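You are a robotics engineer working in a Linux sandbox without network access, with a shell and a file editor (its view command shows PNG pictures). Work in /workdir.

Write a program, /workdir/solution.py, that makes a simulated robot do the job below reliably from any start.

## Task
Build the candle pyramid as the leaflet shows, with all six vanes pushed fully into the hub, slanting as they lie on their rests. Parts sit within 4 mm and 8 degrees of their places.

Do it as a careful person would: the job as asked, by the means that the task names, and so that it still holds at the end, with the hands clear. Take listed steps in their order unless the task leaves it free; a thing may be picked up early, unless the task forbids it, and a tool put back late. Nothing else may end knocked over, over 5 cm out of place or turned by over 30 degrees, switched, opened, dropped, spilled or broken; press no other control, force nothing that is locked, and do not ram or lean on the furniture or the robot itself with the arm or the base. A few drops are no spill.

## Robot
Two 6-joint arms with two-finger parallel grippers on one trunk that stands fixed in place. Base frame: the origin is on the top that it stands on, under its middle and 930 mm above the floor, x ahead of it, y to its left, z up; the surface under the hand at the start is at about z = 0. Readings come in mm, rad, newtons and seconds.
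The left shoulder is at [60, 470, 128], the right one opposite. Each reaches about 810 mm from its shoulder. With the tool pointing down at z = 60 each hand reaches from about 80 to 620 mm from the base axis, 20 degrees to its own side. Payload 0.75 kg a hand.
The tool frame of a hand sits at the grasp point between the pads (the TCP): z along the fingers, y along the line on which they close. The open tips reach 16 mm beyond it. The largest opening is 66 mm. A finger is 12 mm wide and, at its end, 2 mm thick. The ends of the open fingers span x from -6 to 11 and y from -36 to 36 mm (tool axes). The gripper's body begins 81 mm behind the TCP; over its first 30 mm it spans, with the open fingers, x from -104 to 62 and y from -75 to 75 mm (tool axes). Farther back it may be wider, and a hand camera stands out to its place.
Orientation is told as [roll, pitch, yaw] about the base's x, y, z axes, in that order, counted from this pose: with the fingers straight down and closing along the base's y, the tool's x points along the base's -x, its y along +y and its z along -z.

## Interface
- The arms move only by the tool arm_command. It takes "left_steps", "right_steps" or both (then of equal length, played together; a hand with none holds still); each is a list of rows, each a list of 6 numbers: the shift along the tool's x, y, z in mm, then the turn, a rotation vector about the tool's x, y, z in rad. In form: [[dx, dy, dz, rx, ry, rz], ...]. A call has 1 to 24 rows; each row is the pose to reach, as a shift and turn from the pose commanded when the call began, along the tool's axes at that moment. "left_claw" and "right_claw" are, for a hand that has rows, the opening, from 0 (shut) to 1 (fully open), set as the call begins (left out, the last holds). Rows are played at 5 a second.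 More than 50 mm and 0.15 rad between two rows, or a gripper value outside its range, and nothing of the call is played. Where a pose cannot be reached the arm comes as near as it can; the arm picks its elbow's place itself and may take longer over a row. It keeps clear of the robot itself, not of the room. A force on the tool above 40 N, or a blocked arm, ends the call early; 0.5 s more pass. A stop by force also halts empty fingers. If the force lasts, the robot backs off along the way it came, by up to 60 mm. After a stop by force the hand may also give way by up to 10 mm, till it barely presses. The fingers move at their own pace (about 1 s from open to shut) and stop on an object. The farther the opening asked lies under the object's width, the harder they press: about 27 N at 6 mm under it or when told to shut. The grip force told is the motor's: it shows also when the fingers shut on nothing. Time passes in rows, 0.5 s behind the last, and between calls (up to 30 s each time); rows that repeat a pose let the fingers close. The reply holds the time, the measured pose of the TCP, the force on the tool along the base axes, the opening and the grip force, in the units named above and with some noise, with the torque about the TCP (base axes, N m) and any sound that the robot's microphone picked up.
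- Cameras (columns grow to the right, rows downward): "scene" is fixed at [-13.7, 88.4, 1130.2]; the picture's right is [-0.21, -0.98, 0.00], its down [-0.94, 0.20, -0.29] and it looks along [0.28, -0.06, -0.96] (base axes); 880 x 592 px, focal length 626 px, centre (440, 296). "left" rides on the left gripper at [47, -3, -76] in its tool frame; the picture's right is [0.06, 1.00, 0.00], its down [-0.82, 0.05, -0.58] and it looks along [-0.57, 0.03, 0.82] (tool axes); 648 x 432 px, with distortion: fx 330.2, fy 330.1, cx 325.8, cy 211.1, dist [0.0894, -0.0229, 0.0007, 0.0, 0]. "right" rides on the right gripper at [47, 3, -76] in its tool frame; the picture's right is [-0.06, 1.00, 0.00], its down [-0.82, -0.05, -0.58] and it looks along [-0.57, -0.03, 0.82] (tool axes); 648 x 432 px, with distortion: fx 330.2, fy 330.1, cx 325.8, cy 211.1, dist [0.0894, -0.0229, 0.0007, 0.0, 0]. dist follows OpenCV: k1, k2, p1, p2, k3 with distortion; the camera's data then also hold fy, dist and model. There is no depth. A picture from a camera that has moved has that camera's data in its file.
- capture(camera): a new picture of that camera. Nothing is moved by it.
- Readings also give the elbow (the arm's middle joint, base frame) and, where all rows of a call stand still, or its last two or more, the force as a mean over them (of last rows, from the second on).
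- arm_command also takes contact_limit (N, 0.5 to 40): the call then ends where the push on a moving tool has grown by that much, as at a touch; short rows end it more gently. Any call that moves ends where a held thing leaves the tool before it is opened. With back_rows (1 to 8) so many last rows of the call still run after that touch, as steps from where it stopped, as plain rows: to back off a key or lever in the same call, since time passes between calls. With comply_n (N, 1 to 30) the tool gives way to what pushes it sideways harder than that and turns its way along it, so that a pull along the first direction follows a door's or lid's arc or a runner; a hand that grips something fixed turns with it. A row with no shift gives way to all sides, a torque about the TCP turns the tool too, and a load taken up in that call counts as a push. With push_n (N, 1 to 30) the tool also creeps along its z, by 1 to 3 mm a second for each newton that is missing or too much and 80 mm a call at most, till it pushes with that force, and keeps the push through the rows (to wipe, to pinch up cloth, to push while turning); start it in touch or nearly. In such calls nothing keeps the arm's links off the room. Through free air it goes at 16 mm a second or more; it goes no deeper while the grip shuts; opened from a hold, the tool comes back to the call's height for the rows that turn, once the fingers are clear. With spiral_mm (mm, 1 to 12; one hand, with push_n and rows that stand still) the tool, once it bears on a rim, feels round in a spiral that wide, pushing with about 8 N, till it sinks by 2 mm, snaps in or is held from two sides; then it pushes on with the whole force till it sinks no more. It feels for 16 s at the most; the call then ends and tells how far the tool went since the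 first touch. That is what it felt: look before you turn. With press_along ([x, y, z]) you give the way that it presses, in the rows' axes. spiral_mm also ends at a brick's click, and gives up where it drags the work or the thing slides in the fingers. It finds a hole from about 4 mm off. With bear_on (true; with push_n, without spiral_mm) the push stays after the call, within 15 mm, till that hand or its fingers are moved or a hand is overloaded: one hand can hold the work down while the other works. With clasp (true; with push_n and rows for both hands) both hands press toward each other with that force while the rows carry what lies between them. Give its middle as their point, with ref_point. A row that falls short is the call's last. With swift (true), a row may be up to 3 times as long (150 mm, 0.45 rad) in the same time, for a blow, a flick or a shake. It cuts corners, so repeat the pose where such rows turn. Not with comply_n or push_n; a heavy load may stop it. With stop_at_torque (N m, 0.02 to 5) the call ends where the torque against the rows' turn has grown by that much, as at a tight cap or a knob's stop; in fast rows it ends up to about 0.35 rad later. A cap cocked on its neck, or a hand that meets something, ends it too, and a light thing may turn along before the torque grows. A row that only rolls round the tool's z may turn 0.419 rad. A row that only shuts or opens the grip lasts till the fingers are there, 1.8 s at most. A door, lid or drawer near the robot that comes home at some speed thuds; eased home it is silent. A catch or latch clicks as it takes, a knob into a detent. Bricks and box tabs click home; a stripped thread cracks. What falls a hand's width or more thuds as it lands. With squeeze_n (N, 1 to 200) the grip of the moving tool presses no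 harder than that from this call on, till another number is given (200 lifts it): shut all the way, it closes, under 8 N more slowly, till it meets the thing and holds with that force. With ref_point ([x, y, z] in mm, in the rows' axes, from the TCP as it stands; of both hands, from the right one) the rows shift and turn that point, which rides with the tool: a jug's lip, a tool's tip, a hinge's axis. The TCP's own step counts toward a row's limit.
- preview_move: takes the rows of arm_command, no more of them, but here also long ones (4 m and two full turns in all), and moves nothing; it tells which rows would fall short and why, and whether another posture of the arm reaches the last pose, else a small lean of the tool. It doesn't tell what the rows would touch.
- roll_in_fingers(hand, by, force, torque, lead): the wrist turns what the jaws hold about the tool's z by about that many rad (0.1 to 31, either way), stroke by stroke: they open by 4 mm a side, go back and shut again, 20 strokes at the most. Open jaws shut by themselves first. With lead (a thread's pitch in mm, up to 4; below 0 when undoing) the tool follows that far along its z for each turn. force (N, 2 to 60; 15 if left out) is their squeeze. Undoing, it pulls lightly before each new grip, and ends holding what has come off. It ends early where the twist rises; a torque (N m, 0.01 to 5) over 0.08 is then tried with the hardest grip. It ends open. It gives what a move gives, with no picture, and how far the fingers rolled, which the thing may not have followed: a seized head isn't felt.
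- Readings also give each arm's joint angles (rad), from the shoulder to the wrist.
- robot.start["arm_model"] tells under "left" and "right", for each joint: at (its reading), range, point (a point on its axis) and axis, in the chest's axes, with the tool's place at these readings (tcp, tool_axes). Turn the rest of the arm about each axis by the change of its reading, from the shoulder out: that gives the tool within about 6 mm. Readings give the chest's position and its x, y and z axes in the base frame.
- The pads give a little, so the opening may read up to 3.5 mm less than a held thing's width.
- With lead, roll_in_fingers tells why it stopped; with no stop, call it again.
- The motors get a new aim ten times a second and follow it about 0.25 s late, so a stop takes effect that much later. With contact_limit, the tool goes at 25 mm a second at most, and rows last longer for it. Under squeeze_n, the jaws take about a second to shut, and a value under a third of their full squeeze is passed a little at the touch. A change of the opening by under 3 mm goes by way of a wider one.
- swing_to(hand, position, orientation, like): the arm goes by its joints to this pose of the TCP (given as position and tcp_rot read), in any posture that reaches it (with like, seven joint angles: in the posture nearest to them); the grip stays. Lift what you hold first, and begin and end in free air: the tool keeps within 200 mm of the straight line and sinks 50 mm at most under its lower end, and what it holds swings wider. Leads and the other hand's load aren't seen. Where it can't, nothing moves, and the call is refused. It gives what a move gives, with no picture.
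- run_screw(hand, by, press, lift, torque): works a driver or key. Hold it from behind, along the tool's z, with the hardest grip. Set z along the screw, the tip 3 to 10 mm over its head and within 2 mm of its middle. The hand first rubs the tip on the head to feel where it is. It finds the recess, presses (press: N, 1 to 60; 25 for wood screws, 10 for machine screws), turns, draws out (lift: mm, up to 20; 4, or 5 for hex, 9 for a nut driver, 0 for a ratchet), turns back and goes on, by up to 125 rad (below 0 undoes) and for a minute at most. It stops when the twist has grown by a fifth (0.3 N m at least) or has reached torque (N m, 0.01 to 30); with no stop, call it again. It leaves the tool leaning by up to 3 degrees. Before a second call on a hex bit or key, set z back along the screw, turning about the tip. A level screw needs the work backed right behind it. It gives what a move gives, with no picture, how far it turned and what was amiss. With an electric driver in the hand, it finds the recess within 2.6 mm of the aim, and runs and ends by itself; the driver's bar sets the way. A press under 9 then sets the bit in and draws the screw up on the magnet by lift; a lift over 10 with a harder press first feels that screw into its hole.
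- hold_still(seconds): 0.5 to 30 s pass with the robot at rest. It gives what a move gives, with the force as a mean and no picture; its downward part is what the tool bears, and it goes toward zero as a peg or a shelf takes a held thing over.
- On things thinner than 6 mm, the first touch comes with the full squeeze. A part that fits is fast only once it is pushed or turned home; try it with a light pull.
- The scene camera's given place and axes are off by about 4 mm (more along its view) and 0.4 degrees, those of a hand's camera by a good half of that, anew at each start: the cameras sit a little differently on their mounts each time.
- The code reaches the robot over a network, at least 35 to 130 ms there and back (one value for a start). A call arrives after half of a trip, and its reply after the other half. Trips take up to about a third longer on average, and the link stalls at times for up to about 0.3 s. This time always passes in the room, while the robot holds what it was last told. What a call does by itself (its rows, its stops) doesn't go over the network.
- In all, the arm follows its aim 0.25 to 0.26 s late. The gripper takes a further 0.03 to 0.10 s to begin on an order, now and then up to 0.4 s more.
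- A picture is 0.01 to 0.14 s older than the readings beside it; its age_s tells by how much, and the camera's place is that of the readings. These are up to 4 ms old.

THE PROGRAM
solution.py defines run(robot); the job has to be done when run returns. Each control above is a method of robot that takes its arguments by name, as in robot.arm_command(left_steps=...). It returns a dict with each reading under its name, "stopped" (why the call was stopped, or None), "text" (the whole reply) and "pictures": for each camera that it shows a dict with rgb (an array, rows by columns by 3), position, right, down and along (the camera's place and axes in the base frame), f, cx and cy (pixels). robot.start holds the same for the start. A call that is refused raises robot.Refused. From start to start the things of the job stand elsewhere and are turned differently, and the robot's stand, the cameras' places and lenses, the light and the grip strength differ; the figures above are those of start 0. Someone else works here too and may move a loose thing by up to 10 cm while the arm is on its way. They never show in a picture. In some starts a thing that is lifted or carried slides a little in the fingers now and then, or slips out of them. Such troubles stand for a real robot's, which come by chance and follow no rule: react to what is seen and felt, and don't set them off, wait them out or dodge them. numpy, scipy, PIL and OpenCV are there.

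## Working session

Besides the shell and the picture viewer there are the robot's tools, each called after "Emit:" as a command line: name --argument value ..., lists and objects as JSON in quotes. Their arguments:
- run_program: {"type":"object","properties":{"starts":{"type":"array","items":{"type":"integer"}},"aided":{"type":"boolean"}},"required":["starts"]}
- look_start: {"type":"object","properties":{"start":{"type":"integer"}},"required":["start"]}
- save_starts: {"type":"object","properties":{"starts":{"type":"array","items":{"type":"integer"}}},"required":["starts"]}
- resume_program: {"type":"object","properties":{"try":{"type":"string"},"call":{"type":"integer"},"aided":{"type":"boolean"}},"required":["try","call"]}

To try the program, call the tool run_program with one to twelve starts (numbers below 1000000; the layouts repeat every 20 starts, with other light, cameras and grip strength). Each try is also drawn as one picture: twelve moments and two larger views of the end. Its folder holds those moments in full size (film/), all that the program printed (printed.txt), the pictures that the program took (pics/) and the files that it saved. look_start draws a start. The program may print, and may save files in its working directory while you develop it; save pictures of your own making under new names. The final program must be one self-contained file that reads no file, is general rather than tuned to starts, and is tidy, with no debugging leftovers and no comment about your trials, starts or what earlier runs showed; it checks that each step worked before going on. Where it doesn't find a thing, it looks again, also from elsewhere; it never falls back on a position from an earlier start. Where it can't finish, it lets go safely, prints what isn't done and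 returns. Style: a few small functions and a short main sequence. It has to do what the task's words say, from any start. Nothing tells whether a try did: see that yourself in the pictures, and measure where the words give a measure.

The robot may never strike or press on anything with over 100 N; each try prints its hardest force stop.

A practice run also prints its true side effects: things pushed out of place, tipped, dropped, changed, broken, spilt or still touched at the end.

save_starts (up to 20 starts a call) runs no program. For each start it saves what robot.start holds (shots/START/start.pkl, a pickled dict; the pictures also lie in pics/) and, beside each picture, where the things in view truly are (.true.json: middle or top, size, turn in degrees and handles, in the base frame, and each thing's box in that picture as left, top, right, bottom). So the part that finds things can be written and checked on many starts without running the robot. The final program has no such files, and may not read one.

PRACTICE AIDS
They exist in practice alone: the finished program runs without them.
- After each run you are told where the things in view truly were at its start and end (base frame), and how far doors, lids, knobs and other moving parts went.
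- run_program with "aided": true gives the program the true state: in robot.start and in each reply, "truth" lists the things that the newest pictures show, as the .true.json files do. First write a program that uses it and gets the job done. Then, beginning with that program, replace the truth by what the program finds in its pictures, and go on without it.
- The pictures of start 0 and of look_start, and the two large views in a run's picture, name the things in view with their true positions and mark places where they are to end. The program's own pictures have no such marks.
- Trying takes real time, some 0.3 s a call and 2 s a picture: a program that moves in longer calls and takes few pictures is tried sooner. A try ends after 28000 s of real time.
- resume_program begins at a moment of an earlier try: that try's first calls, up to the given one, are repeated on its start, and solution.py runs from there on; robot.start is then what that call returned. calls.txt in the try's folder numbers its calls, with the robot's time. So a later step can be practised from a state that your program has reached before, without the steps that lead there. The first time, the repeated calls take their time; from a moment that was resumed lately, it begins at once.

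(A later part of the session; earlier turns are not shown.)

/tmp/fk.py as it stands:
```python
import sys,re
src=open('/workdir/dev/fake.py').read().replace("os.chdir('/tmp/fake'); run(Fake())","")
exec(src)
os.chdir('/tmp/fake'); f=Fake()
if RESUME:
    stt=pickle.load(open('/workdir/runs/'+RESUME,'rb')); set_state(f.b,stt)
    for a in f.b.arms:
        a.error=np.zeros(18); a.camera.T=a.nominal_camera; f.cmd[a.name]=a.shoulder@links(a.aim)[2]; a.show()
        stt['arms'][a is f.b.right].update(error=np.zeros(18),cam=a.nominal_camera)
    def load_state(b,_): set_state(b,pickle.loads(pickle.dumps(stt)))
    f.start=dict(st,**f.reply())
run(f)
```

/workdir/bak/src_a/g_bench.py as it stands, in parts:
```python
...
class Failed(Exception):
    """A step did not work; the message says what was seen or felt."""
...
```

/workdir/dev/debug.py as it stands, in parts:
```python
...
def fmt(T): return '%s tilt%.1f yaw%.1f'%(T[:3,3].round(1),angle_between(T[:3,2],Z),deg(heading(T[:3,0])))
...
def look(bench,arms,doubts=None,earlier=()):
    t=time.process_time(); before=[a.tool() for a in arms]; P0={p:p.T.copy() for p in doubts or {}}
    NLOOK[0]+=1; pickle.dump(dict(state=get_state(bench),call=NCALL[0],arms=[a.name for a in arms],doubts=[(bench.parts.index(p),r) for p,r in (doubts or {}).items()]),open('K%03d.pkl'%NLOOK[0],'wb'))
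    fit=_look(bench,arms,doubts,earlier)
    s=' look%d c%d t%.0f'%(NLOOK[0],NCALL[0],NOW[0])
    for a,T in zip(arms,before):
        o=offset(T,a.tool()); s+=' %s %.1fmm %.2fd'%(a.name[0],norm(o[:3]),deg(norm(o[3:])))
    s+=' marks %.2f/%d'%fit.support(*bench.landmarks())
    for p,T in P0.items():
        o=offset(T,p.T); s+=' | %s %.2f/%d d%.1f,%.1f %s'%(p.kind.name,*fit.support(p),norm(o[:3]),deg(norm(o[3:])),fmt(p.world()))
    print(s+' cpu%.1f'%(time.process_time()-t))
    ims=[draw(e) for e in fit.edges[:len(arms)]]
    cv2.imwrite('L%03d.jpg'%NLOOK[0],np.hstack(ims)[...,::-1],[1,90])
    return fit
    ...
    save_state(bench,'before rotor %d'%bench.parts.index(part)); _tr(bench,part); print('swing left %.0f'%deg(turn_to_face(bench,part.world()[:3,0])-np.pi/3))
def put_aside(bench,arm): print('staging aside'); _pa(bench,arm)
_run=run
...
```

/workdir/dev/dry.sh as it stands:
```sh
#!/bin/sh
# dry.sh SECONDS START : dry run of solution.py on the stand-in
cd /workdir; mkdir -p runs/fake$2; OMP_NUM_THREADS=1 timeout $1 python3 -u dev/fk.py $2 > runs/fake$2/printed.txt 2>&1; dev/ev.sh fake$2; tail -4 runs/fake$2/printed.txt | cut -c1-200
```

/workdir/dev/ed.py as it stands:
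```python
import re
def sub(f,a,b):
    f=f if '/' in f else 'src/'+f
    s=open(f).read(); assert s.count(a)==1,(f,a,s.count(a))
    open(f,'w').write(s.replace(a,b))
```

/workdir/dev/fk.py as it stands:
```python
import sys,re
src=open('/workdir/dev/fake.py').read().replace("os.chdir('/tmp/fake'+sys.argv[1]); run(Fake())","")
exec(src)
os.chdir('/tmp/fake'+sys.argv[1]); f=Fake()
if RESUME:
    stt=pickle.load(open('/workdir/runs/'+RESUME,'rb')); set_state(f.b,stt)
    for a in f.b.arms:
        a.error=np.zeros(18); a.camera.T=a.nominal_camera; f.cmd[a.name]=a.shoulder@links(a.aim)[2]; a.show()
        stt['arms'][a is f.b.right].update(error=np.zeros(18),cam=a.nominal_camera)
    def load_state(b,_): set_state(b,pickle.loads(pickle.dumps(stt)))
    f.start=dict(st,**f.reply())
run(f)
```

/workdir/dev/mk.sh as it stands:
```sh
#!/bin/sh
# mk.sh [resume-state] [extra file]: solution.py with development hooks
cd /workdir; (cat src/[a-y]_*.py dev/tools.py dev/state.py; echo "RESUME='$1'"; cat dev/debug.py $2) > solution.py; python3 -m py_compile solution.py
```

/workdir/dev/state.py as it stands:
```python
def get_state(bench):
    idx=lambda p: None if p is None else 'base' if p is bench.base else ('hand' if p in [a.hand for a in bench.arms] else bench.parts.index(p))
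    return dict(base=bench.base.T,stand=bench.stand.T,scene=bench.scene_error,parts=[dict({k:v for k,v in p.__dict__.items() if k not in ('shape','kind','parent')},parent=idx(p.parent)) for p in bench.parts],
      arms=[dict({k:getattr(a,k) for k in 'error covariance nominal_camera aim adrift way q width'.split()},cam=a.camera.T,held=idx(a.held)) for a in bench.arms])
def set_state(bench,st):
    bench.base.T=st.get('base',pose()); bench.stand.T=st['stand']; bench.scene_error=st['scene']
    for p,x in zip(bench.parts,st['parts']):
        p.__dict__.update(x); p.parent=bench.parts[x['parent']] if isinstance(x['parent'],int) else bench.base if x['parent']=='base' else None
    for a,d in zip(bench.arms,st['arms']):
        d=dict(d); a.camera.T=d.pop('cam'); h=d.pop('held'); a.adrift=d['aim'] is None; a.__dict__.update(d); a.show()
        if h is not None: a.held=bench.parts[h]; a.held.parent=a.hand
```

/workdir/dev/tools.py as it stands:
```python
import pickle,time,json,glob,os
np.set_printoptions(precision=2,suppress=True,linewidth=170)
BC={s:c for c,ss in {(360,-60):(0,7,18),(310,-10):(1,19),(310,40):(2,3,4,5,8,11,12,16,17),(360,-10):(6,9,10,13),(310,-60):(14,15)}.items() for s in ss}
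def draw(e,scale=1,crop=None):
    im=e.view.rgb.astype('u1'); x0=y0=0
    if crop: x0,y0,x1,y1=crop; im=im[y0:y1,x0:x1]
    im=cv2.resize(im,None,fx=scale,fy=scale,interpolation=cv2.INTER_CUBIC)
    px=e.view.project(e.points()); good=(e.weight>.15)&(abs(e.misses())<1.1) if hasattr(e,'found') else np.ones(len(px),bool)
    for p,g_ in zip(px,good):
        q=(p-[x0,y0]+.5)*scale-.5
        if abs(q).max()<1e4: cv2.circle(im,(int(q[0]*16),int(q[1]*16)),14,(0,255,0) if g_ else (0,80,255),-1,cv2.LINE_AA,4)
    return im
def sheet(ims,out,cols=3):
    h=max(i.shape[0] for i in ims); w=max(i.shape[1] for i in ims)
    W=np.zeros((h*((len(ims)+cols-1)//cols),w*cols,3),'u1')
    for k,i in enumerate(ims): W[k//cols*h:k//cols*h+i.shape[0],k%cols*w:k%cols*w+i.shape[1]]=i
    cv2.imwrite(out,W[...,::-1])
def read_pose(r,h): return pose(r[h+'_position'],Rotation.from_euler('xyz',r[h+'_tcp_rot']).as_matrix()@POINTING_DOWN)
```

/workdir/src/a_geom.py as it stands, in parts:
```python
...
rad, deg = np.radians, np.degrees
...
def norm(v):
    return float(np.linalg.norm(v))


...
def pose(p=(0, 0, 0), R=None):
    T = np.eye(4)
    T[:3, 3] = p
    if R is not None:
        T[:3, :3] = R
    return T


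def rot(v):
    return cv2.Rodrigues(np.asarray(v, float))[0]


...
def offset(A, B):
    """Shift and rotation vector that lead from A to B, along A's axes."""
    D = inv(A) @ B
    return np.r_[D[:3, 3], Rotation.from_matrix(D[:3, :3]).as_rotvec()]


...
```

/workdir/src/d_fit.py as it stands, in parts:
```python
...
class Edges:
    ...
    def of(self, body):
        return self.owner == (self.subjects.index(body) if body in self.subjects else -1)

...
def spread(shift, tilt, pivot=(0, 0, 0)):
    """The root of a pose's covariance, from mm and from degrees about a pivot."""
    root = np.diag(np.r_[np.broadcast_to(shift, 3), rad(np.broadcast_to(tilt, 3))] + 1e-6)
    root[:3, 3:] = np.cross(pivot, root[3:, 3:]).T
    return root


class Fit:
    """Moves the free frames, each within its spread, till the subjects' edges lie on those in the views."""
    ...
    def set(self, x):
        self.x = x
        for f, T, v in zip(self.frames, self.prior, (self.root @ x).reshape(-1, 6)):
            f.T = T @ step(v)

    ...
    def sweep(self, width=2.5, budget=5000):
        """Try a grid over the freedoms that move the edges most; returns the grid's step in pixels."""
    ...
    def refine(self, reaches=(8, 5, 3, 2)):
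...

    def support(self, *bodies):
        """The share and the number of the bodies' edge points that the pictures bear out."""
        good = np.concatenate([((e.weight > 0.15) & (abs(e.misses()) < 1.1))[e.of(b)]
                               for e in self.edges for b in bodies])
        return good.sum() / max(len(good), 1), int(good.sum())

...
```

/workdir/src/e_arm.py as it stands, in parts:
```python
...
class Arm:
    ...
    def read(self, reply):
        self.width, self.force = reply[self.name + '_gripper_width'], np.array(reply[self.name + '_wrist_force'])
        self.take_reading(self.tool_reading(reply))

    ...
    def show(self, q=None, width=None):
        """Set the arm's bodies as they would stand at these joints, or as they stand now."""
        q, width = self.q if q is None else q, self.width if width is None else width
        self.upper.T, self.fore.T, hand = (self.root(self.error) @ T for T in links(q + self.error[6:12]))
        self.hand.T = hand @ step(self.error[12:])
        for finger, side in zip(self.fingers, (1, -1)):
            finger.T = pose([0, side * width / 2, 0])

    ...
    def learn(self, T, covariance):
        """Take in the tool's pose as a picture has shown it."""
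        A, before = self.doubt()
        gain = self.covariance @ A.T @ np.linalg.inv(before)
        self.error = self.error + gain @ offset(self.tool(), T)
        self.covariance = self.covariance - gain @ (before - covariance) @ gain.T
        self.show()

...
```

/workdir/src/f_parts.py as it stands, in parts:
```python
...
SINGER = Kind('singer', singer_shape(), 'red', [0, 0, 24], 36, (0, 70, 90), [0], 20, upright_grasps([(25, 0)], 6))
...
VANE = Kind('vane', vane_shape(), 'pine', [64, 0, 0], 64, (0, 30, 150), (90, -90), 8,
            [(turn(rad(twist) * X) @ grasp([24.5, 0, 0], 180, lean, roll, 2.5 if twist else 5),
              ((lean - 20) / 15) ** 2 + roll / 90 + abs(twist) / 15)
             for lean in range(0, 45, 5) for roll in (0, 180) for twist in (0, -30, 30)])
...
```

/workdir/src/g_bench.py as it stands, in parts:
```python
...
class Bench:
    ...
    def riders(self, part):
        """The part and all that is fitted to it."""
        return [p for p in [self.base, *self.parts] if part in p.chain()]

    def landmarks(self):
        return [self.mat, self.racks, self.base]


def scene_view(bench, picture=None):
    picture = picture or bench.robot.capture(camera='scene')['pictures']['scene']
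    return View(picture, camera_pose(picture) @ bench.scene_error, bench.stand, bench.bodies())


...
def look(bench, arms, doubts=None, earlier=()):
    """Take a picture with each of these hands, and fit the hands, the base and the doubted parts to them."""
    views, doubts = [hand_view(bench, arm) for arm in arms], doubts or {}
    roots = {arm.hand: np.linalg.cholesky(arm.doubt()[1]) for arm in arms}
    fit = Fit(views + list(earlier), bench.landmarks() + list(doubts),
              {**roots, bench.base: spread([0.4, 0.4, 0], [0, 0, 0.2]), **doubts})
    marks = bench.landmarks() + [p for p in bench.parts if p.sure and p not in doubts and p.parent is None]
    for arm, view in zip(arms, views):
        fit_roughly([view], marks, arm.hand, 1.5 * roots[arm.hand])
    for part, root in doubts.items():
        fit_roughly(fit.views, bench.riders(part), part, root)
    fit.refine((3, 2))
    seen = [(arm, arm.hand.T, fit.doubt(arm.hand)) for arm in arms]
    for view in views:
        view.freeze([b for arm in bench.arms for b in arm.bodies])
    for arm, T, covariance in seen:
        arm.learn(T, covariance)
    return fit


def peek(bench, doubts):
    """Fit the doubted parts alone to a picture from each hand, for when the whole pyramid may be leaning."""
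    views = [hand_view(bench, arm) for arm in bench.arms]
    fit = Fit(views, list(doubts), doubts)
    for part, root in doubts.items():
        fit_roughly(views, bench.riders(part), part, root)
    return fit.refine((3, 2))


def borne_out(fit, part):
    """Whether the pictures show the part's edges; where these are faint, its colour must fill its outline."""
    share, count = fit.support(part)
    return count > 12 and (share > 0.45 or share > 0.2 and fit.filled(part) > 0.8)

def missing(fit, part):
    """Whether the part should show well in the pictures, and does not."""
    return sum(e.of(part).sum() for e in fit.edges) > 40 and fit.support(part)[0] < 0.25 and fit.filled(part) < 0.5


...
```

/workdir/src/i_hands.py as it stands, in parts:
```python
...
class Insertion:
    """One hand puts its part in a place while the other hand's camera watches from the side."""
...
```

```bash
cd /workdir; cat > /tmp/e3.py <<'EOF'
exec(open('dev/ed.py').read())
sub('g_bench.py', """        arm.learn(T, covariance)
    return fit
""", '''        arm.learn(T, covariance)
    if fit.expected(bench.base) > 60 and fit.support(bench.base)[0] < 0.3:
        follow_base(bench, views)
    return fit


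def follow_base(bench, views):
    """Find the base anew; if it stands elsewhere, the step in hand is given up."""
    base, before, scene = bench.base, bench.base.T, scene_view(bench)
    for shown, shift, tilt in (([scene], 45, 0), ([scene], 3, 15), ([scene, *views], 2, 2)):
        fit = Fit(shown, bench.riders(base), {base: spread([shift, shift, 0], [0, 0, tilt])})
        fit.sweep()
        fit.refine((5, 3, 2))
    if fit.support(base)[0] > 0.5 and norm(offset(before, base.T)[:3]) > 2:
        raise Failed('the base has been moved')
    base.T = before
''')
sub('g_bench.py', "sum(e.of(part).sum() for e in fit.edges) > 40", "fit.expected(part) > 40")
sub('d_fit.py', '''    def support(self, *bodies):''', '''    def expected(self, body):
        """The number of the body's edge points that the pictures should show."""
        return sum(e.of(body).sum() for e in self.edges)

    def support(self, *bodies):''')
sub('dev/debug.py', "s+=' marks %.2f/%d'%fit.support(*bench.landmarks())", "s+=' marks %.2f/%d'%fit.support(*bench.landmarks())+' base %.2f'%fit.support(bench.base)[0]")
sub('dev/debug.py', "def put_aside(bench,arm):", """_fb=follow_base
def follow_base(bench,views):
    try: _fb(bench,views)
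    finally: print('swing base',fmt(bench.base.T))
def put_aside(bench,arm):""")
EOF
python3 /tmp/e3.py
cat > dev/x_move.py <<'EOF'
_fp2=fit_part; DONE=set()
def fit_part(bench,part):
    F=getattr(bench.robot.r,'b',None)
    if F and part.kind is SINGER and 'b' not in DONE:
        DONE.add('b'); D=pose([-35,20,0],rot(rad(12)*Z)); F.base.T=D@F.base.T; F.turntable.T=D@F.turntable.T
    return _fp2(bench,part)
EOF
dev/mk.sh "" dev/x_move.py; dev/dry.sh 260 3
```

```text
#### fake3

tur0 c35 t45: laz148/lean35/dn g4.5 > 6.6 0.0 T0.1
sin2 c64 t83: <swing base [-35.1  19.9   0. ] tilt0.0 yaw12.0> <the base has been moved>
sin3 c68 t83: raz16/lean25/dn g18.5 > 4.0 0.0 T-0.0
sin4 c100 t114: laz-30/lean35/dn g18.5 > 4.0 -0.0 T-0.1
sin2 c134 t155: raz-94/lean31/up g18.5 > 4.0 -0.0 T0.0 T-0.1 T-0.0 T-0.1
pil5 c170 t189: laz-165/lean35/dn g18.5 > 6.0 -0.2 T-0.1
pil6 c198 t221: laz90/lean15/dn g18.5 > 6.0 -2.0 T-1.9
pil7 c226 t253: laz75/lean35/dn g18.5 > 6.0 -2.0 T-2.1
pil8 c253 t283: laz45/lean25/dn g18.5 > 6.0 -2.0 T-2.1 T0.1 T-2.1 T-2.0 T-2.0
cro9 c284 t319: laz-135/lean35/dn g24.5 > 34.4 26.4 18.4 10.4 2.4 -0.1 T-0.0
hub1 c323 t355: raz-59/lean26/dn g13.9 > 10.4 2.5 0.0 T0.0
van10 c355 t394: raz90/lean20/dn g6.5 > 10.4 2.4 -1.8 T-2.1
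rot10 c385 t423: T-2.2 g0.0 F0.3 <swing left -1>
van10 c400 t442: idF idF <the vane is not where it was seen>
van11 c404 t445: raz90/lean20/dn g6.5 <the vane was not seen in front of its hole>
van11 c418 t461: <the vane was not seen in front of its hole>
van11 c425 t466: <the vane was not seen in front of its hole>
van11 c432 t470: <staging aside> raz78/lean37/dn g6.5 <the vane was not seen in front of its hole>
van11 c457 t502: <the vane was not seen in front of its hole>
van11 c464 t507: <the vane was not seen in front of its hole>
van11 c471 t511: <staging aside> <no place to lay the vane down>
van11 c471 t511: <the vane was not seen in front of its hole>
van11 c478 t516: <the vane was not seen in front of its hole>
van11 c485 t520: <staging aside> <no place to lay the vane down>
van11 c485 t520: <the vane was not seen in front of its hole>
van11 c492 t525: <the vane was not seen in front of its hole>
van11 c499 t533: <staging aside> <no place to lay the vane down>
van11 c499 t533: <the vane was not seen in front of its hole>
van11 c506 t542: <the vane was not seen in front of its hole>
van11 c513 t548: <staging aside> <no place to lay the vane down>
van11 c513 t548: <the vane was not seen in front of its hole>
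van11 c520 t553: <the vane was not seen in front of its hole>
van11 c527 t558: <staging aside> <no place to lay the vane down>
van11 c527 t558: <the vane was not seen in front of its hole>
van11 c534 t564: <the vane was not seen in front of its hole>
van11 c541 t568: <staging aside> <no place to lay the vane down>
van11 c541 t568: <the vane was not seen in front of its hole>
van11 c548 t573:
 look135 c546 t573 l 0.1mm 0.03d r 0.0mm 0.01d marks 0.93/764 base 0.94 | vane 0.82/233 d0.7,0.9 [-60.9  -5.6 197.7] tilt5.9 yaw-127.7 | hub 0.13/26 d0.6,2.5 [-38.2  20.1 166.9] tilt5.2 yaw-125.7 cpu1
 look136 c548 t573 l 0.0mm 0.01d r 0.0mm 0.01d marks 0.93/761 base 0.94 | vane 0.83/236 d0.7,0.9 [-60.9  -5.6 197.8] tilt5.9 yaw-127.7 | hub 0.12/23 d0.2,1.0 [-38.2  20.2 166.8] tilt5.3 yaw-124.8 cpu1
Setback: the vane was not seen in front of its hole
== state before vane 11 call 548 t573
```

```bash
cd /workdir; dev/mk.sh 017_start42/S0737.pkl; dev/dry.sh 250 2
```

```text
#### fake2

pre14 c0 t0: T0.7 T0.7 T0.2 T0.4 F8.8 g0.0 T0.7 T0.4 T0.2 T0.3 T-0.1
rot14 c13 t14: T0.6 T0.8 T0.5 T0.4 T-0.1 g0.0 T0.8 T-0.1 T0.4 T0.9 T-0.2 <swing left -0>
van15 c26 t33: raz90/lean20/dn g6.5 > 10.2 3.5 3.5 3.3 F4.0
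pre15 c61 t66: T0.0 T0.9 T0.6 T0.6 T-0.2 F4.1 g0.0 T1.1 T0.4 T0.6 T0.7 T-0.4 T0.1 T0.6 T1.5 T0.5 T0.1 T-0.3 T0.2 <The pyramid is built.>
 judged vane True short 0.1 aside 0.0 turned 2.2
 judged vane True short -0.3 aside 0.0 turned 3.6
 judged vane True short 0.2 aside 0.0 turned 1.1
The pyramid is built.
```

```bash
cd /workdir; cat > dev/x_early.py <<'EOF'
_mt=Insertion.move_to; PROV=[0]
def _move_to(self,short,pace=3.0):
    if PROV[0] and self.part.kind is VANE and self.bench.vanes.index(self.part)%2==0: short=max(short,6.0)
    _mt(self,short,pace)
Insertion.move_to=_move_to
_run2=run
def run(robot):
    PROV[0]=int(abs(robot.start['pictures']['scene']['position'][0])*10)%3==0
    if PROV[0]: print('swing PROVOKED')
    _run2(robot)
EOF
dev/mk.sh "" dev/x_early.py
```

```text
(no output)
```

Emit:
run_program --starts '[64,65,68,69,70,71,72,73,74,75,78,79]'

```text
start 64: the program ran to its end; ended at 861 s after 678 calls; force stops 0; side effects: none; picture: runs/018_start64/film.png
truly, at the start (base frame, mm): green turntable middle [144.0, 244.0, 84.0], turned 168.0 degrees; carol singer middle [132.0, -100.0, 30.0], turned 87.0 degrees; carol singer middle [310.0, -385.0, 30.0], turned -52.0 degrees; carol singer middle [444.0, -58.0, 42.0], turned -96.0 degrees; turned pillar middle [220.0, 385.0, 81.0], turned -90.0 degrees; turned pillar middle [280.0, 385.0, 81.0], turned -90.0 degrees; turned pillar middle [340.0, 385.0, 81.0], turned -90.0 degrees; turned pillar middle [400.0, 385.0, 81.0], turned -90.0 degrees; roof cross middle [422.0, 255.0, 18.0], turned -45.0 degrees; vane hub middle [442.0, -345.0, 29.0], turned 123.0 degrees; pyramid vane middle [209.0, -145.0, 30.0], turned -91.0 degrees; pyramid vane middle [209.0,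 -277.0, 30.0], turned -91.0 degrees; pyramid vane middle [279.0, -145.0, 30.0], turned -91.0 degrees; pyramid vane middle [279.0, -277.0, 30.0], turned -91.0 degrees; pyramid vane middle [349.0, -145.0, 30.0], turned -91.0 degrees; pyramid vane middle [349.0, -277.0, 30.0], turned -91.0 degrees
truly, at the end (base frame, mm): green turntable middle [311.0, 40.0, 103.0], turned -120.0 degrees; carol singer middle [291.0, 73.0, 69.0], turned 101.0 degrees; carol singer middle [292.0, 7.0, 69.0], turned -69.0 degrees; turned pillar middle [370.0, -20.0, 87.0], turned 0.0 degrees; turned pillar middle [371.0, 100.0, 87.0], turned -165.0 degrees; turned pillar middle [251.0, -20.0, 87.0], turned 165.0 degrees; turned pillar middle [250.0, 100.0, 87.0], turned 165.0 degrees; roof cross middle [311.0, 41.0, 148.0], turned -45.0 degrees; vane hub middle [311.0, 40.0, 186.0], turned -59.0 degrees; pyramid vane middle [343.0, 96.0, 175.0], turned 60.0 degrees; pyramid vane middle [280.0, -15.0, 176.0], turned -119.0 degrees; pyramid vane middle [374.0, 41.0, 175.0], turned 0.0 degrees; pyramid vane middle [247.0, 40.0, 176.0], turned 180.0 degrees; pyramid vane middle [343.0, -14.0, 175.0], turned -59.0 degrees; pyramid vane middle [279.0, 95.0, 175.0], turned 120.0 degrees; long cardboard box middle [340.0, -680.0, 100.0], turned -178.0 degrees
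wing left 1
== state before vane 15 call 639 t811
 judged vane False short 259.4 aside 171.2 turned 33.0
 grasp vane right [-100. -262.   30.] tilt0.0 yaw-90.0 az90 lean15 dn cost 2.5 cpu0.2
 look154 c641 t816 r 0.9mm 0.15d marks 0.77/432 base 0.81 | vane 0.80/104 d1.0,0.9 [-100.3 -262.1   29.1] tilt0.6 yaw-90.6 cpu0.2
  gripped 6.8
   run_in 12 miss [ 0.1 -0.2 -0.2] aside []
 look155 c651 t831 l 2.2mm 0.30d r 1.0mm 0.14d marks 0.83/672 base 0.91 | vane 0.74/207 d1.2,1.0 [-17.1 -27.4 198. ] tilt2.3 yaw-122.5 | hub 0.81/133 d0.4,0.8 [  0.6   0.2 166.1] tilt2.9 yaw117.8 cpu0.6
   run_in 4 miss [-0.1 -0.4 -1.4] aside []
 look156 c654 t834 l 0.7mm 0.05d r 0.6mm 0.09d marks 0.82/640 base 0.92 | vane 0.78/220 d0.2,0.0 [-12.6 -21.1 184.9] tilt2.3 yaw-122.0 | hub 0.81/133 d0.3,0.3 [  0.3   0.2 166.2] tilt2.7 yaw117.6 cpu0.6
   run_in -3.5 miss [-0.5  0.1  0.4] aside [[ 0. -0.  0.]]
 peek157 c657 t838 | vane 0.78/218 d1.1,0.1 | hub 0.74/162 d1.3,4.2 => short 10.8 aside 0.0 rot [ 0.3  0.7 -0.4] miss [-0.  0. -0.] 
 peek158 c660 t839 | vane 0.72/184 d1.4,1.0 | hub 0.83/129 d0.1,2.1 => short 5.8 aside 0.5 rot [ 0.1 -1.3 -0.6] miss [ 0.4 -0.2 -0. ] 
 peek159 c663 t841 | vane 0.72/171 d1.4,0.9 | hub 0.79/124 d5.1,2.2 => short 3.8 aside 0.5 rot [ 1.5 -0.8 -2.4] miss [ 0.2 -0.1  0. ] 
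 peek160 c666 t843 | vane 0.77/171 d0.8,0.2 | hub 0.71/115 d2.8,1.4 => short 0.1 aside 0.9 rot [ 0.9  0.9 -0.6] miss [-0.  0.  0.] 
 look161 c672 t848 l 0.3mm 0.03d r 1.3mm 0.21d marks 0.80/495 base 0.91 | vane 0.86/220 d0.3,4.5 [ -3.4  -6.5 177.8] tilt1.8 yaw-118.4 | hub 0.83/231 d0.6,2.3 [  0.8   0.6 166. ] tilt1.0 yaw121.1 cpu0.6
 judged vane True short 0.2 aside 0.0 turned 2.9
 look162 c676 t851 l 2.2mm 0.83d r 1.3mm 0.23d marks 0.83/996 base 0.96 | hub 0.87/169 d0.4,0.3 [  0.5   0.4 166.2] tilt1.0 yaw121.0 | vane 0.92/173 d0.4,0.4 [  5.5  -7.  177.5] tilt2.1 yaw-59.3 | vane 0.41/57 d0.2,0.6 [  9.4   0.7 177.2] tilt2.0 yaw0.4 | vane 0.89/141 d0.8,0.4 [  5.2   8.4 177.2] tilt2.5 yaw60.0 | vane 0.99/223 d0.5,1.3 [ -3.8   8.3 177.6] tilt2.1 yaw120.3 | vane 0.97/277 d0.4,1.0 [ -7.9   0.4 177.8] tilt2.2 yaw179.9 | vane 0.86/231 d0.5,1.5 [ -3.   -6.4 177.5] tilt1.8 yaw-118.9 cpu1.1
 judged vane True short 0.7 aside 0.0 turned 2.1
 judged vane True short 0.5 aside 0.0 turned 1.1
 judged vane True short 0.9 aside 0.0 turned 2.6
 judged vane True short 0.7 aside 0.0 turned 2.9
 judged vane True short 0.4 aside 0.0 turned 3.4
 judged vane True short -0.3 aside 0.0 turned 2.8
The pyramid is built.

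start 65: the program ran to its end; ended at 910 s after 691 calls; force stops 0; side effects: none; picture: runs/018_start65/film.png
truly, at the start (base frame, mm): green turntable middle [111.0, 144.0, 77.0], turned 3.0 degrees; carol singer middle [337.0, -364.0, 30.0], turned -115.0 degrees; carol singer middle [401.0, -191.0, 42.0], turned 87.0 degrees; carol singer middle [445.0, -292.0, 42.0], turned 88.0 degrees; turned pillar middle [220.0, 385.0, 81.0], turned -90.0 degrees; turned pillar middle [280.0, 385.0, 81.0], turned -90.0 degrees; turned pillar middle [340.0, 385.0, 81.0], turned -90.0 degrees; turned pillar middle [400.0, 385.0, 81.0], turned -90.0 degrees; roof cross middle [422.0, 255.0, 18.0], turned -45.0 degrees; vane hub middle [431.0, -375.0, 20.0], turned 76.0 degrees; pyramid vane middle [209.0, -145.0, 30.0], turned -91.0 degrees; pyramid vane middle [209.0, -277.0, 30.0], turned -91.0 degrees; pyramid vane middle [279.0, -145.0, 30.0], turned -91.0 degrees; pyramid vane middle [279.0, -277.0, 30.0], turned -91.0 degrees; pyramid vane middle [349.0, -145.0, 30.0], turned -91.0 degrees; pyramid vane middle [349.0, -277.0, 30.0], turned -91.0 degrees
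truly, at the end (base frame, mm): green turntable middle [311.0, 40.0, 103.0], turned 113.0 degrees; carol singer middle [296.0, 75.0, 69.0], turned 17.0 degrees; carol singer middle [348.0, 36.0, 69.0], turned 51.0 degrees; carol singer middle [287.0, 10.0, 69.0], turned 156.0 degrees; turned pillar middle [370.0, -20.0, 87.0], turned 0.0 degrees; turned pillar middle [371.0, 100.0, 87.0], turned -90.0 degrees; turned pillar middle [250.0, -20.0, 87.0], turned 165.0 degrees; turned pillar middle [250.0, 100.0, 87.0], turned 179.0 degrees; roof cross middle [311.0, 40.0, 148.0], turned -45.0 degrees; vane hub middle [311.0, 40.0, 186.0], turned 56.0 degrees; pyramid vane middle [347.0, 93.0, 175.0], turned 55.0 degrees; pyramid vane middle [276.0, -12.0, 176.0], turned -124.0 degrees; pyramid vane middle [374.0, 36.0, 175.0], turned -4.0 degrees; pyramid vane middle [247.0, 46.0, 175.0], turned 175.0 degrees; pyramid vane middle [339.0, -16.0, 175.0], turned -63.0 degrees; pyramid vane middle [284.0, 98.0, 175.0], turned 115.0 degrees
.1,1.2 [  0.5   0.1 166.1] tilt2.6 yaw-2.8 cpu0.6
   run_in 4 miss [-0.2 -0.4 -0.6] aside []
 look158 c658 t875 l 0.3mm 0.03d r 0.4mm 0.20d marks 0.85/707 base 0.93 | vane 0.85/217 d0.3,0.3 [-13.6 -21.8 185.9] tilt2.7 yaw-122.9 | hub 0.87/130 d0.1,0.3 [  0.4   0.2 166.1] tilt2.6 yaw-3.0 cpu0.6
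   run_in -3.5 miss [-1.  1.  1.] aside [[ 0. -0.  0.]]
 peek159 c661 t878 | vane 0.84/209 d0.5,0.3 | hub 0.89/119 d3.1,3.9 => short 12.6 aside 0.4 rot [1.  1.5 1.6] miss [-0.3  0.2  0. ] 
 peek160 c664 t880 | vane 0.85/210 d0.7,0.3 | hub 0.81/127 d3.8,1.5 => short 12.6 aside 0.3 rot [ 0.  -1.4 -0.3] miss [-0.1  0.1 -0. ] 
 look161 c667 t881 l 0.2mm 0.01d r 0.6mm 0.12d marks 0.85/724 base 0.94 | vane 0.84/229 d0.3,0.2 [-13.3 -25.  177.7] tilt2.6 yaw-124.7 | hub 0.79/129 d0.3,1.1 [  0.2   0.  166.1] tilt2.7 yaw-5.3 cpu0.6
   run_in -3.5 miss [-1.3 -0.2  1.3] aside [[-0.2  0.1 -0. ]]
 peek162 c670 t884 | vane 0.83/207 d0.9,0.1 | hub 0.90/120 d2.1,3.0 => short 12.8 aside 0.3 rot [0.6 2.2 0.2] miss [-0.2  0.1  0. ] 
 peek163 c673 t886 | vane 0.86/204 d1.1,0.5 | hub 0.81/128 d0.2,1.0 => short 10.3 aside 0.5 rot [-0.4  0.4  1.1] miss [-0.2  0.2 -0. ] 
 peek164 c676 t888 | vane 0.83/181 d0.5,0.3 | hub 0.80/116 d1.2,3.1 => short 4.0 aside 0.4 rot [-0.  -1.1 -3.1] miss [ 0.3 -0.2  0. ] 
 peek165 c679 t890 | vane 0.82/172 d0.9,0.2 | hub 0.81/126 d0.8,0.5 => short 0.2 aside 0.5 rot [ 0.4  0.2 -0.1] miss [ 0.2 -0.1 -0. ] 
 look166 c685 t895 l 0.2mm 0.04d r 0.6mm 0.16d marks 0.86/598 base 0.93 | vane 0.97/231 d0.2,4.5 [ -4.   -6.5 177.6] tilt1.8 yaw-123.6 | hub 0.81/206 d0.6,1.5 [  0.6   0.3 165.9] tilt1.2 yaw-3.4 cpu0.6
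 judged vane True short 0.3 aside 0.0 turned 3.1
 look167 c689 t901 l 1.6mm 0.39d r 0.7mm 0.37d marks 0.83/857 base 0.90 | hub 0.84/189 d0.6,0.6 [  0.4   0.1 166.4] tilt1.1 yaw-3.3 | vane 0.83/145 d0.8,0.3 [  4.5  -7.2 177.5] tilt2.0 yaw-63.3 | vane 0.66/99 d0.5,0.7 [  9.6  -0.5 177.5] tilt2.2 yaw-3.2 | vane 0.97/196 d0.8,0.3 [  5.6   7.8 177.5] tilt2.3 yaw54.8 | vane 0.93/256 d1.0,1.1 [ -3.2   8.1 177.8] tilt2.6 yaw114.6 | vane 0.94/213 d0.2,0.9 [ -8.5   0.8 177.7] tilt2.4 yaw174.5 | vane 0.91/287 d0.8,1.0 [ -3.6  -6.4 177.9] tilt1.8 yaw-123.8 cpu1.1
 judged vane True short 0.1 aside 0.0 turned 1.9
 judged vane True short 0.8 aside 0.0 turned 1.2
 judged vane True short 1.0 aside 0.0 turned 2.7
 judged vane True short 0.6 aside 0.0 turned 4.0
 judged vane True short 0.9 aside 0.0 turned 4.1
 judged vane True short -0.4 aside 0.0 turned 2.9
The pyramid is built.

start 68: the program ran to its end; ended at 1031 s after 904 calls; force stops 0; side effects: none; picture: runs/018_start68/film.png
truly, at the start (base frame, mm): green turntable middle [136.0, 279.0, 77.0], turned 134.0 degrees; carol singer middle [414.0, -161.0, 42.0], turned 109.0 degrees; carol singer middle [115.0, -278.0, 10.0], turned 92.0 degrees; carol singer middle [383.0, -212.0, 22.0], turned 90.0 degrees; turned pillar middle [280.0, 385.0, 81.0], turned -90.0 degrees; turned pillar middle [340.0, 385.0, 81.0], turned -90.0 degrees; turned pillar middle [400.0, 385.0, 81.0], turned -90.0 degrees; roof cross middle [422.0, 255.0, 18.0], turned -45.0 degrees; vane hub middle [454.0, -351.0, 27.0], turned -165.0 degrees; pyramid vane middle [209.0, -145.0, 30.0], turned -91.0 degrees; pyramid vane middle [209.0, -277.0, 30.0], turned -91.0 degrees; pyramid vane middle [279.0, -145.0, 30.0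], turned -91.0 degrees; pyramid vane middle [279.0, -277.0, 30.0], turned -91.0 degrees; pyramid vane middle [349.0, -145.0, 30.0], turned -91.0 degrees; pyramid vane middle [349.0, -277.0, 30.0], turned -91.0 degrees; pyramid base middle [310.0, 40.0, 27.0], turned -90.0 degrees
truly, at the end (base frame, mm): green turntable middle [310.0, 40.0, 103.0], turned -119.0 degrees; carol singer middle [292.0, 7.0, 69.0], turned -52.0 degrees; carol singer middle [349.0, 41.0, 69.0], turned 41.0 degrees; turned pillar middle [370.0, -20.0, 87.0], turned 0.0 degrees; turned pillar middle [371.0, 100.0, 87.0], turned -165.0 degrees; turned pillar middle [250.0, -20.0, 87.0], turned 165.0 degrees; turned pillar middle [250.0, 100.0, 87.0], turned 164.0 degrees; roof cross middle [311.0, 40.0, 148.0], turned -45.0 degrees; vane hub middle [311.0, 41.0, 186.0], turned -3.0 degrees; pyramid vane middle [345.0, 94.0, 175.0], turned 57.0 degrees; pyramid vane middle [277.0, -13.0, 176.0], turned -123.0 degrees; pyramid vane middle [374.0, 39.0, 175.0], turned -1.0 degrees; pyramid vane middle [247.0, 45.0, 175.0], turned 175.0 degrees; pyramid vane middle [341.0, -16.0, 175.0], turned -62.0 degrees; pyramid vane middle [283.0, 98.0, 175.0], turned 115.0 degrees; long cardboard box middle [340.0, -680.0, 100.0], turned -178.0 degrees
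.4 aside 0.0 turned 1.9
 judged vane True short 2.1 aside 0.0 turned 3.0
 judged vane True short 0.6 aside 0.0 turned 3.8
swing left 2
== state before vane 15 call 868 t985
 judged vane False short 258.3 aside 172.7 turned 33.7
 grasp vane right [-100. -262.   30.] tilt0.0 yaw-90.0 az90 lean20 dn cost 2.3 cpu0.2
 look224 c870 t990 r 1.0mm 0.07d marks 0.75/389 base 0.84 | vane 0.81/104 d1.3,0.9 [-100.4 -262.5   28.9] tilt0.7 yaw-90.6 cpu0.2
  gripped 10.0
   run_in 12 miss [-2.5  0.3 -0.2] aside []
 look225 c880 t1005 l 2.3mm 0.33d r 1.2mm 0.09d marks 0.82/612 base 0.91 | vane 0.76/206 d5.8,14.2 [-17.6 -26.3 201.8] tilt14.6 yaw-128.6 | hub 0.82/132 d0.2,0.8 [  0.5   0.2 166.3] tilt3.0 yaw55.6 cpu0.6
   run_in 4 miss [ 0.1 -0.   0.3] aside []
 look226 c883 t1008 l 0.6mm 0.05d r 1.3mm 0.02d marks 0.86/585 base 0.94 | vane 0.75/226 d0.7,0.5 [-14.6 -21.8 187. ] tilt2.7 yaw-124.1 | hub 0.81/144 d0.3,0.5 [  0.9   0.1 166.2] tilt3.1 yaw55.5 cpu0.6
   run_in -3.5 miss [0.3 0.9 1.2] aside [[ 0. -0.  0.]]
 peek227 c886 t1011 | vane 0.80/223 d1.1,0.4 | hub 0.75/146 d1.1,3.6 => short 10.4 aside 0.2 rot [-0.1  1.7 -0.3] miss [-0.2  0.1 -0. ] 
 peek228 c889 t1013 | vane 0.75/189 d1.1,0.7 | hub 0.79/134 d0.7,1.6 => short 3.8 aside 0.3 rot [ 0.4  1.  -1.3] miss [ 0.1 -0.1  0. ] 
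 peek229 c892 t1015 | vane 0.73/174 d1.1,0.3 | hub 0.78/132 d1.5,1.2 => short 0.1 aside 0.1 rot [ 0.6 -0.6 -0.9] miss [ 0.1 -0.   0. ] 
 look230 c898 t1020 l 0.5mm 0.05d r 1.0mm 0.06d marks 0.82/515 base 0.91 | vane 0.92/243 d0.4,5.0 [ -3.6  -6.  177.8] tilt1.8 yaw-122.7 | hub 0.81/224 d0.8,2.9 [  0.9   0.9 166. ] tilt0.6 yaw56.9 cpu0.6
 judged vane True short 0.2 aside 0.0 turned 2.5
 look231 c902 t1023 l 2.0mm 0.62d r 1.4mm 0.15d marks 0.81/685 base 0.90 | hub 0.88/186 d0.7,0.8 [  0.4   0.5 166.4] tilt0.8 yaw57.6 | vane 0.92/251 d0.6,0.4 [  4.9  -7.4 177.5] tilt2.0 yaw-62.0 | vane 0.76/136 d0.3,1.2 [  8.5   0.3 177.5] tilt2.1 yaw-1.0 | vane 0.89/181 d0.4,1.4 [  5.4   8.1 177.5] tilt2.4 yaw57.7 | vane 0.99/207 d1.1,0.6 [ -3.7   8.8 177.5] tilt2.3 yaw115.5 | vane 0.95/243 d0.3,0.6 [ -8.2   1.  177.8] tilt2.4 yaw175.4 | vane 0.86/215 d0.3,0.5 [ -3.9  -6.2 177.7] tilt2.0 yaw-122.5 cpu1.1
 judged vane True short 0.9 aside 0.0 turned 2.0
 judged vane True short -0.3 aside 0.0 turned 1.9
 judged vane True short 0.7 aside 0.0 turned 2.2
 judged vane True short 1.0 aside 0.0 turned 3.4
 judged vane True short 0.5 aside 0.0 turned 3.8
 judged vane True short -0.1 aside 0.0 turned 2.4
The pyramid is built.

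start 69: the program ran to its end; ended at 812 s after 636 calls; force stops 0; side effects: pyramid vane1 is still touched; pyramid vane3 is still touched; picture: runs/018_start69/film.png
truly, at the start (base frame, mm): green turntable middle [196.0, 208.0, 79.0], turned -111.0 degrees; carol singer middle [505.0, -24.0, 42.0], turned -140.0 degrees; carol singer middle [213.0, -272.0, 42.0], turned -26.0 degrees; carol singer middle [490.0, -260.0, 45.0], turned -90.0 degrees; turned pillar middle [270.0, 335.0, 81.0], turned -90.0 degrees; turned pillar middle [330.0, 335.0, 81.0], turned -90.0 degrees; turned pillar middle [390.0, 335.0, 81.0], turned -90.0 degrees; turned pillar middle [450.0, 335.0, 81.0], turned -90.0 degrees; roof cross middle [472.0, 205.0, 18.0], turned -45.0 degrees; vane hub middle [189.0, -356.0, 26.0], turned 59.0 degrees; pyramid vane middle [259.0, -195.0, 30.0], turned -91.0 degrees; pyramid vane middle [259.0, -327.0, 30.0], turned -91.0 degrees; pyramid vane middle [329.0, -195.0, 30.0], turned -91.0 degrees; pyramid vane middle [329.0, -327.0, 30.0], turned -91.0 degrees; pyramid vane middle [399.0, -195.0, 30.0], turned -91.0 degrees; pyramid vane middle [399.0, -327.0, 30.0], turned -91.0 degrees
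truly, at the end (base frame, mm): green turntable middle [361.0, -9.0, 103.0], turned -8.0 degrees; carol singer middle [398.0, -14.0, 69.0], turned -105.0 degrees; carol singer middle [346.0, 26.0, 69.0], turned 53.0 degrees; carol singer middle [337.0, -39.0, 69.0], turned -10.0 degrees; turned pillar middle [421.0, -70.0, 87.0], turned -15.0 degrees; turned pillar middle [421.0, 50.0, 87.0], turned -60.0 degrees; turned pillar middle [300.0, -70.0, 87.0], turned 166.0 degrees; turned pillar middle [300.0, 51.0, 87.0], turned -165.0 degrees; roof cross middle [361.0, -9.0, 148.0], turned -135.0 degrees; vane hub middle [361.0, -10.0, 186.0], turned 142.0 degrees; pyramid vane middle [301.0, -32.0, 175.0], turned -159.0 degrees; pyramid vane middle [420.0, -63.0, 183.0], turned -42.0 degrees; pyramid vane middle [309.0, 32.0, 178.0], turned 141.0 degrees; pyramid vane middle [411.0, -48.0, 173.0], turned -37.0 degrees; pyramid vane middle [368.0, 54.0, 178.0], turned 83.0 degrees; pyramid vane middle [350.0, -72.0, 173.0], turned -100.0 degrees
ilt2.3 yaw77.7 cpu0.5
   run_in 4 miss [ 2.3 -0.9  2.4] aside []
 look150 c635 t804 l 0.5mm 0.06d r 1.8mm 0.15d marks 0.79/556 base 0.79 | vane 0.89/156 d0.1,0.2 [ 21.  -16.6 187.7] tilt5.9 yaw-42.4 | hub 0.84/134 d0.4,4.6 [  0.5   1.1 166.4] tilt2.8 yaw82.0 cpu0.5
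Setback: the right arm cannot reach
== state before vane 15 call 635 t804
Setback: no way to put the vane in
== state before vane 15 call 635 t804
staging aside
Setback: no place to lay the vane down
== state before vane 15 call 635 t804
Setback: no way to put the vane in
== state before vane 15 call 635 t804
Setback: no way to put the vane in
== state before vane 15 call 635 t804
staging aside
Setback: no place to lay the vane down
== state before vane 15 call 635 t804
Setback: no way to put the vane in
== state before vane 15 call 635 t804
Setback: no way to put the vane in
== state before vane 15 call 635 t804
staging aside
Setback: no place to lay the vane down
== state before vane 15 call 635 t804
Setback: no way to put the vane in
== state before vane 15 call 635 t804
Setback: no way to put the vane in
== state before vane 15 call 635 t804
staging aside
Setback: no place to lay the vane down
== state before vane 15 call 635 t804
Setback: no way to put the vane in
== state before vane 15 call 635 t804
Setback: no way to put the vane in
== state before vane 15 call 635 t804
staging aside
Setback: no place to lay the vane down
== state before vane 15 call 635 t804
Setback: no way to put the vane in
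== state before vane 15 call 635 t804
Setback: no way to put the vane in
== state before vane 15 call 635 t804
staging aside
Setback: no place to lay the vane down
== state before vane 15 call 635 t804
Setback: no way to put the vane in
== state before vane 15 call 635 t804
Setback: no way to put the vane in
== state before vane 15 call 635 t804
staging aside
Setback: no place to lay the vane down
== state before vane 15 call 635 t804
Setback: no way to put the vane in
== state before vane 15 call 635 t804
Setback: no way to put the vane in
== state before vane 15 call 635 t804
staging aside
Setback: no place to lay the vane down
== state before vane 15 call 635 t804
Setback: no way to put the vane in
== state before vane 15 call 635 t804
Setback: no way to put the vane in
== state before vane 15 call 635 t804
staging aside
Setback: no place to lay the vane down
Stopped: the vane step could not be finished
staging aside
While clearing the hands: no place to lay the vane down
Not in place: 2 x vane

start 70: the program ran to its end; ended at 1197 s after 866 calls; force stops 0; side effects: none; picture: runs/018_start70/film.png
truly, at the start (base frame, mm): green turntable middle [204.0, 236.0, 84.0], turned -90.0 degrees; carol singer middle [160.0, -168.0, 30.0], turned -38.0 degrees; carol singer middle [492.0, -427.0, 10.0], turned 0.0 degrees; carol singer middle [164.0, -377.0, 10.0], turned 92.0 degrees; turned pillar middle [330.0, 335.0, 81.0], turned -90.0 degrees; turned pillar middle [390.0, 335.0, 81.0], turned -90.0 degrees; turned pillar middle [450.0, 335.0, 81.0], turned -90.0 degrees; roof cross middle [472.0, 205.0, 18.0], turned -45.0 degrees; vane hub middle [490.0, -335.0, 32.0], turned -90.0 degrees; pyramid vane middle [259.0, -195.0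, 30.0], turned -91.0 degrees; pyramid vane middle [259.0, -327.0, 30.0], turned -91.0 degrees; pyramid vane middle [329.0, -195.0, 30.0], turned -91.0 degrees; pyramid vane middle [329.0, -327.0, 30.0], turned -91.0 degrees; pyramid vane middle [399.0, -195.0, 30.0], turned -91.0 degrees; pyramid vane middle [399.0, -327.0, 30.0], turned -91.0 degrees; pyramid base middle [360.0, -10.0, 27.0], turned -90.0 degrees
truly, at the end (base frame, mm): green turntable middle [361.0, -10.0, 103.0], turned -12.0 degrees; carol singer middle [335.0, -38.0, 69.0], turned 14.0 degrees; carol singer middle [349.0, 26.0, 69.0], turned -36.0 degrees; carol singer middle [398.0, -18.0, 69.0], turned 27.0 degrees; turned pillar middle [420.0, -70.0, 87.0], turned 0.0 degrees; turned pillar middle [420.0, 50.0, 87.0], turned -60.0 degrees; turned pillar middle [300.0, -70.0, 87.0], turned 165.0 degrees; turned pillar middle [300.0, 50.0, 87.0], turned -165.0 degrees; roof cross middle [361.0, -10.0, 148.0], turned -135.0 degrees; vane hub middle [361.0, -10.0, 186.0], turned 53.0 degrees; pyramid vane middle [401.0, 40.0, 175.0], turned 51.0 degrees; pyramid vane middle [323.0, -60.0, 176.0], turned -127.0 degrees; pyramid vane middle [424.0, -19.0, 175.0], turned -8.0 degrees; pyramid vane middle [298.0, 0.0, 176.0], turned 171.0 degrees; pyramid vane middle [386.0, -69.0, 175.0], turned -67.0 degrees; pyramid vane middle [338.0, 49.0, 175.0], turned 111.0 degrees
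 r 0.7mm 0.09d marks 0.80/547 base 0.94 | vane 0.84/241 d1.0,1.7 [-20.6 -25.3 196.8] tilt2.8 yaw-128.8 | hub 0.88/149 d0.3,1.1 [  0.3  -0.  166.2] tilt3.0 yaw169.6 cpu0.6
   run_in 4 miss [-0.5  0.  -0.3] aside []
 look206 c836 t1166 l 0.3mm 0.04d r 0.6mm 0.05d marks 0.82/562 base 0.96 | vane 0.91/260 d0.3,0.2 [-16.9 -19.4 187. ] tilt2.5 yaw-130.1 | hub 0.86/176 d0.3,2.6 [  0.5   0.2 166.2] tilt2.6 yaw172.1 cpu0.6
   run_in -3.5 miss [-0.7 -0.1  0.4] aside [[ 0. -0.  0.]]
 peek207 c839 t1169 | vane 0.81/230 d0.8,0.1 | hub 0.89/142 d1.8,2.8 => short 12.8 aside 0.9 rot [1.3 2.9 1.6] miss [ 0.6 -0.5 -0. ] 
 peek208 c842 t1171 | vane 0.78/228 d1.2,0.6 | hub 0.87/146 d3.5,3.0 => short 12.5 aside 0.1 rot [ 0.9 -0.8 -2.1] miss [-0.1  0.1  0. ] 
 look209 c845 t1173 l 0.1mm 0.02d r 1.2mm 0.10d marks 0.81/572 base 0.96 | vane 0.82/241 d0.6,0.5 [-16.9 -22.5 178.4] tilt2.9 yaw-127.2 | hub 0.82/182 d0.2,1.0 [  0.3   0.2 166.2] tilt2.8 yaw173.4 cpu0.6
   run_in -3.5 miss [-0.7  0.6 -0.1] aside [[-0.2  0.1 -0. ]]
 peek210 c848 t1176 | vane 0.81/224 d0.6,0.1 | hub 0.88/158 d0.9,4.4 => short 10.7 aside 0.2 rot [0.3 0.8 1.5] miss [ 0.1 -0.1  0. ] 
 peek211 c851 t1178 | vane 0.77/202 d0.7,0.3 | hub 0.88/152 d0.3,1.4 => short 4.1 aside 0.0 rot [ 0.3 -1.  -0.8] miss [-0.  0.  0.] 
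 peek212 c854 t1180 | vane 0.79/195 d0.7,0.2 | hub 0.78/134 d1.6,1.2 => short -0.1 aside 0.5 rot [ 0.2 -1.5  0.6] miss [-0.2  0.2 -0. ] 
 look213 c860 t1186 l 0.2mm 0.03d r 1.0mm 0.11d marks 0.78/366 base 0.98 | vane 0.90/252 d0.2,4.6 [ -4.3  -5.8 177.6] tilt1.7 yaw-126.9 | hub 0.84/243 d0.8,2.0 [  0.9   0.6 166. ] tilt0.9 yaw172.5 cpu0.7
 judged vane True short 0.3 aside 0.0 turned 2.7
 look214 c864 t1189 l 1.3mm 0.42d r 1.3mm 0.38d marks 0.84/782 base 0.93 | hub 0.84/175 d0.6,0.8 [  0.7   0.7 166.4] tilt1.0 yaw172.7 | vane 0.99/324 d0.6,0.6 [  4.3  -7.2 177.4] tilt1.9 yaw-67.2 | vane 0.74/136 d0.3,0.6 [  8.9  -0.2 177.5] tilt2.1 yaw-8.4 | vane 0.87/177 d0.7,0.8 [  5.8   7.3 177.6] tilt2.5 yaw51.1 | vane 0.97/203 d0.1,0.4 [ -2.5   8.5 177.6] tilt2.0 yaw111.2 | vane 0.98/248 d0.4,0.2 [ -7.9   1.5 177.8] tilt1.9 yaw170.9 | vane 0.91/224 d0.4,0.6 [ -4.4  -6.  177.8] tilt1.9 yaw-126.8 cpu1.2
 judged vane True short 0.4 aside 0.0 turned 1.6
 judged vane True short -0.1 aside 0.0 turned 1.6
 judged vane True short 0.1 aside 0.0 turned 3.3
 judged vane True short 0.3 aside 0.0 turned 3.3
 judged vane True short 0.6 aside 0.0 turned 3.4
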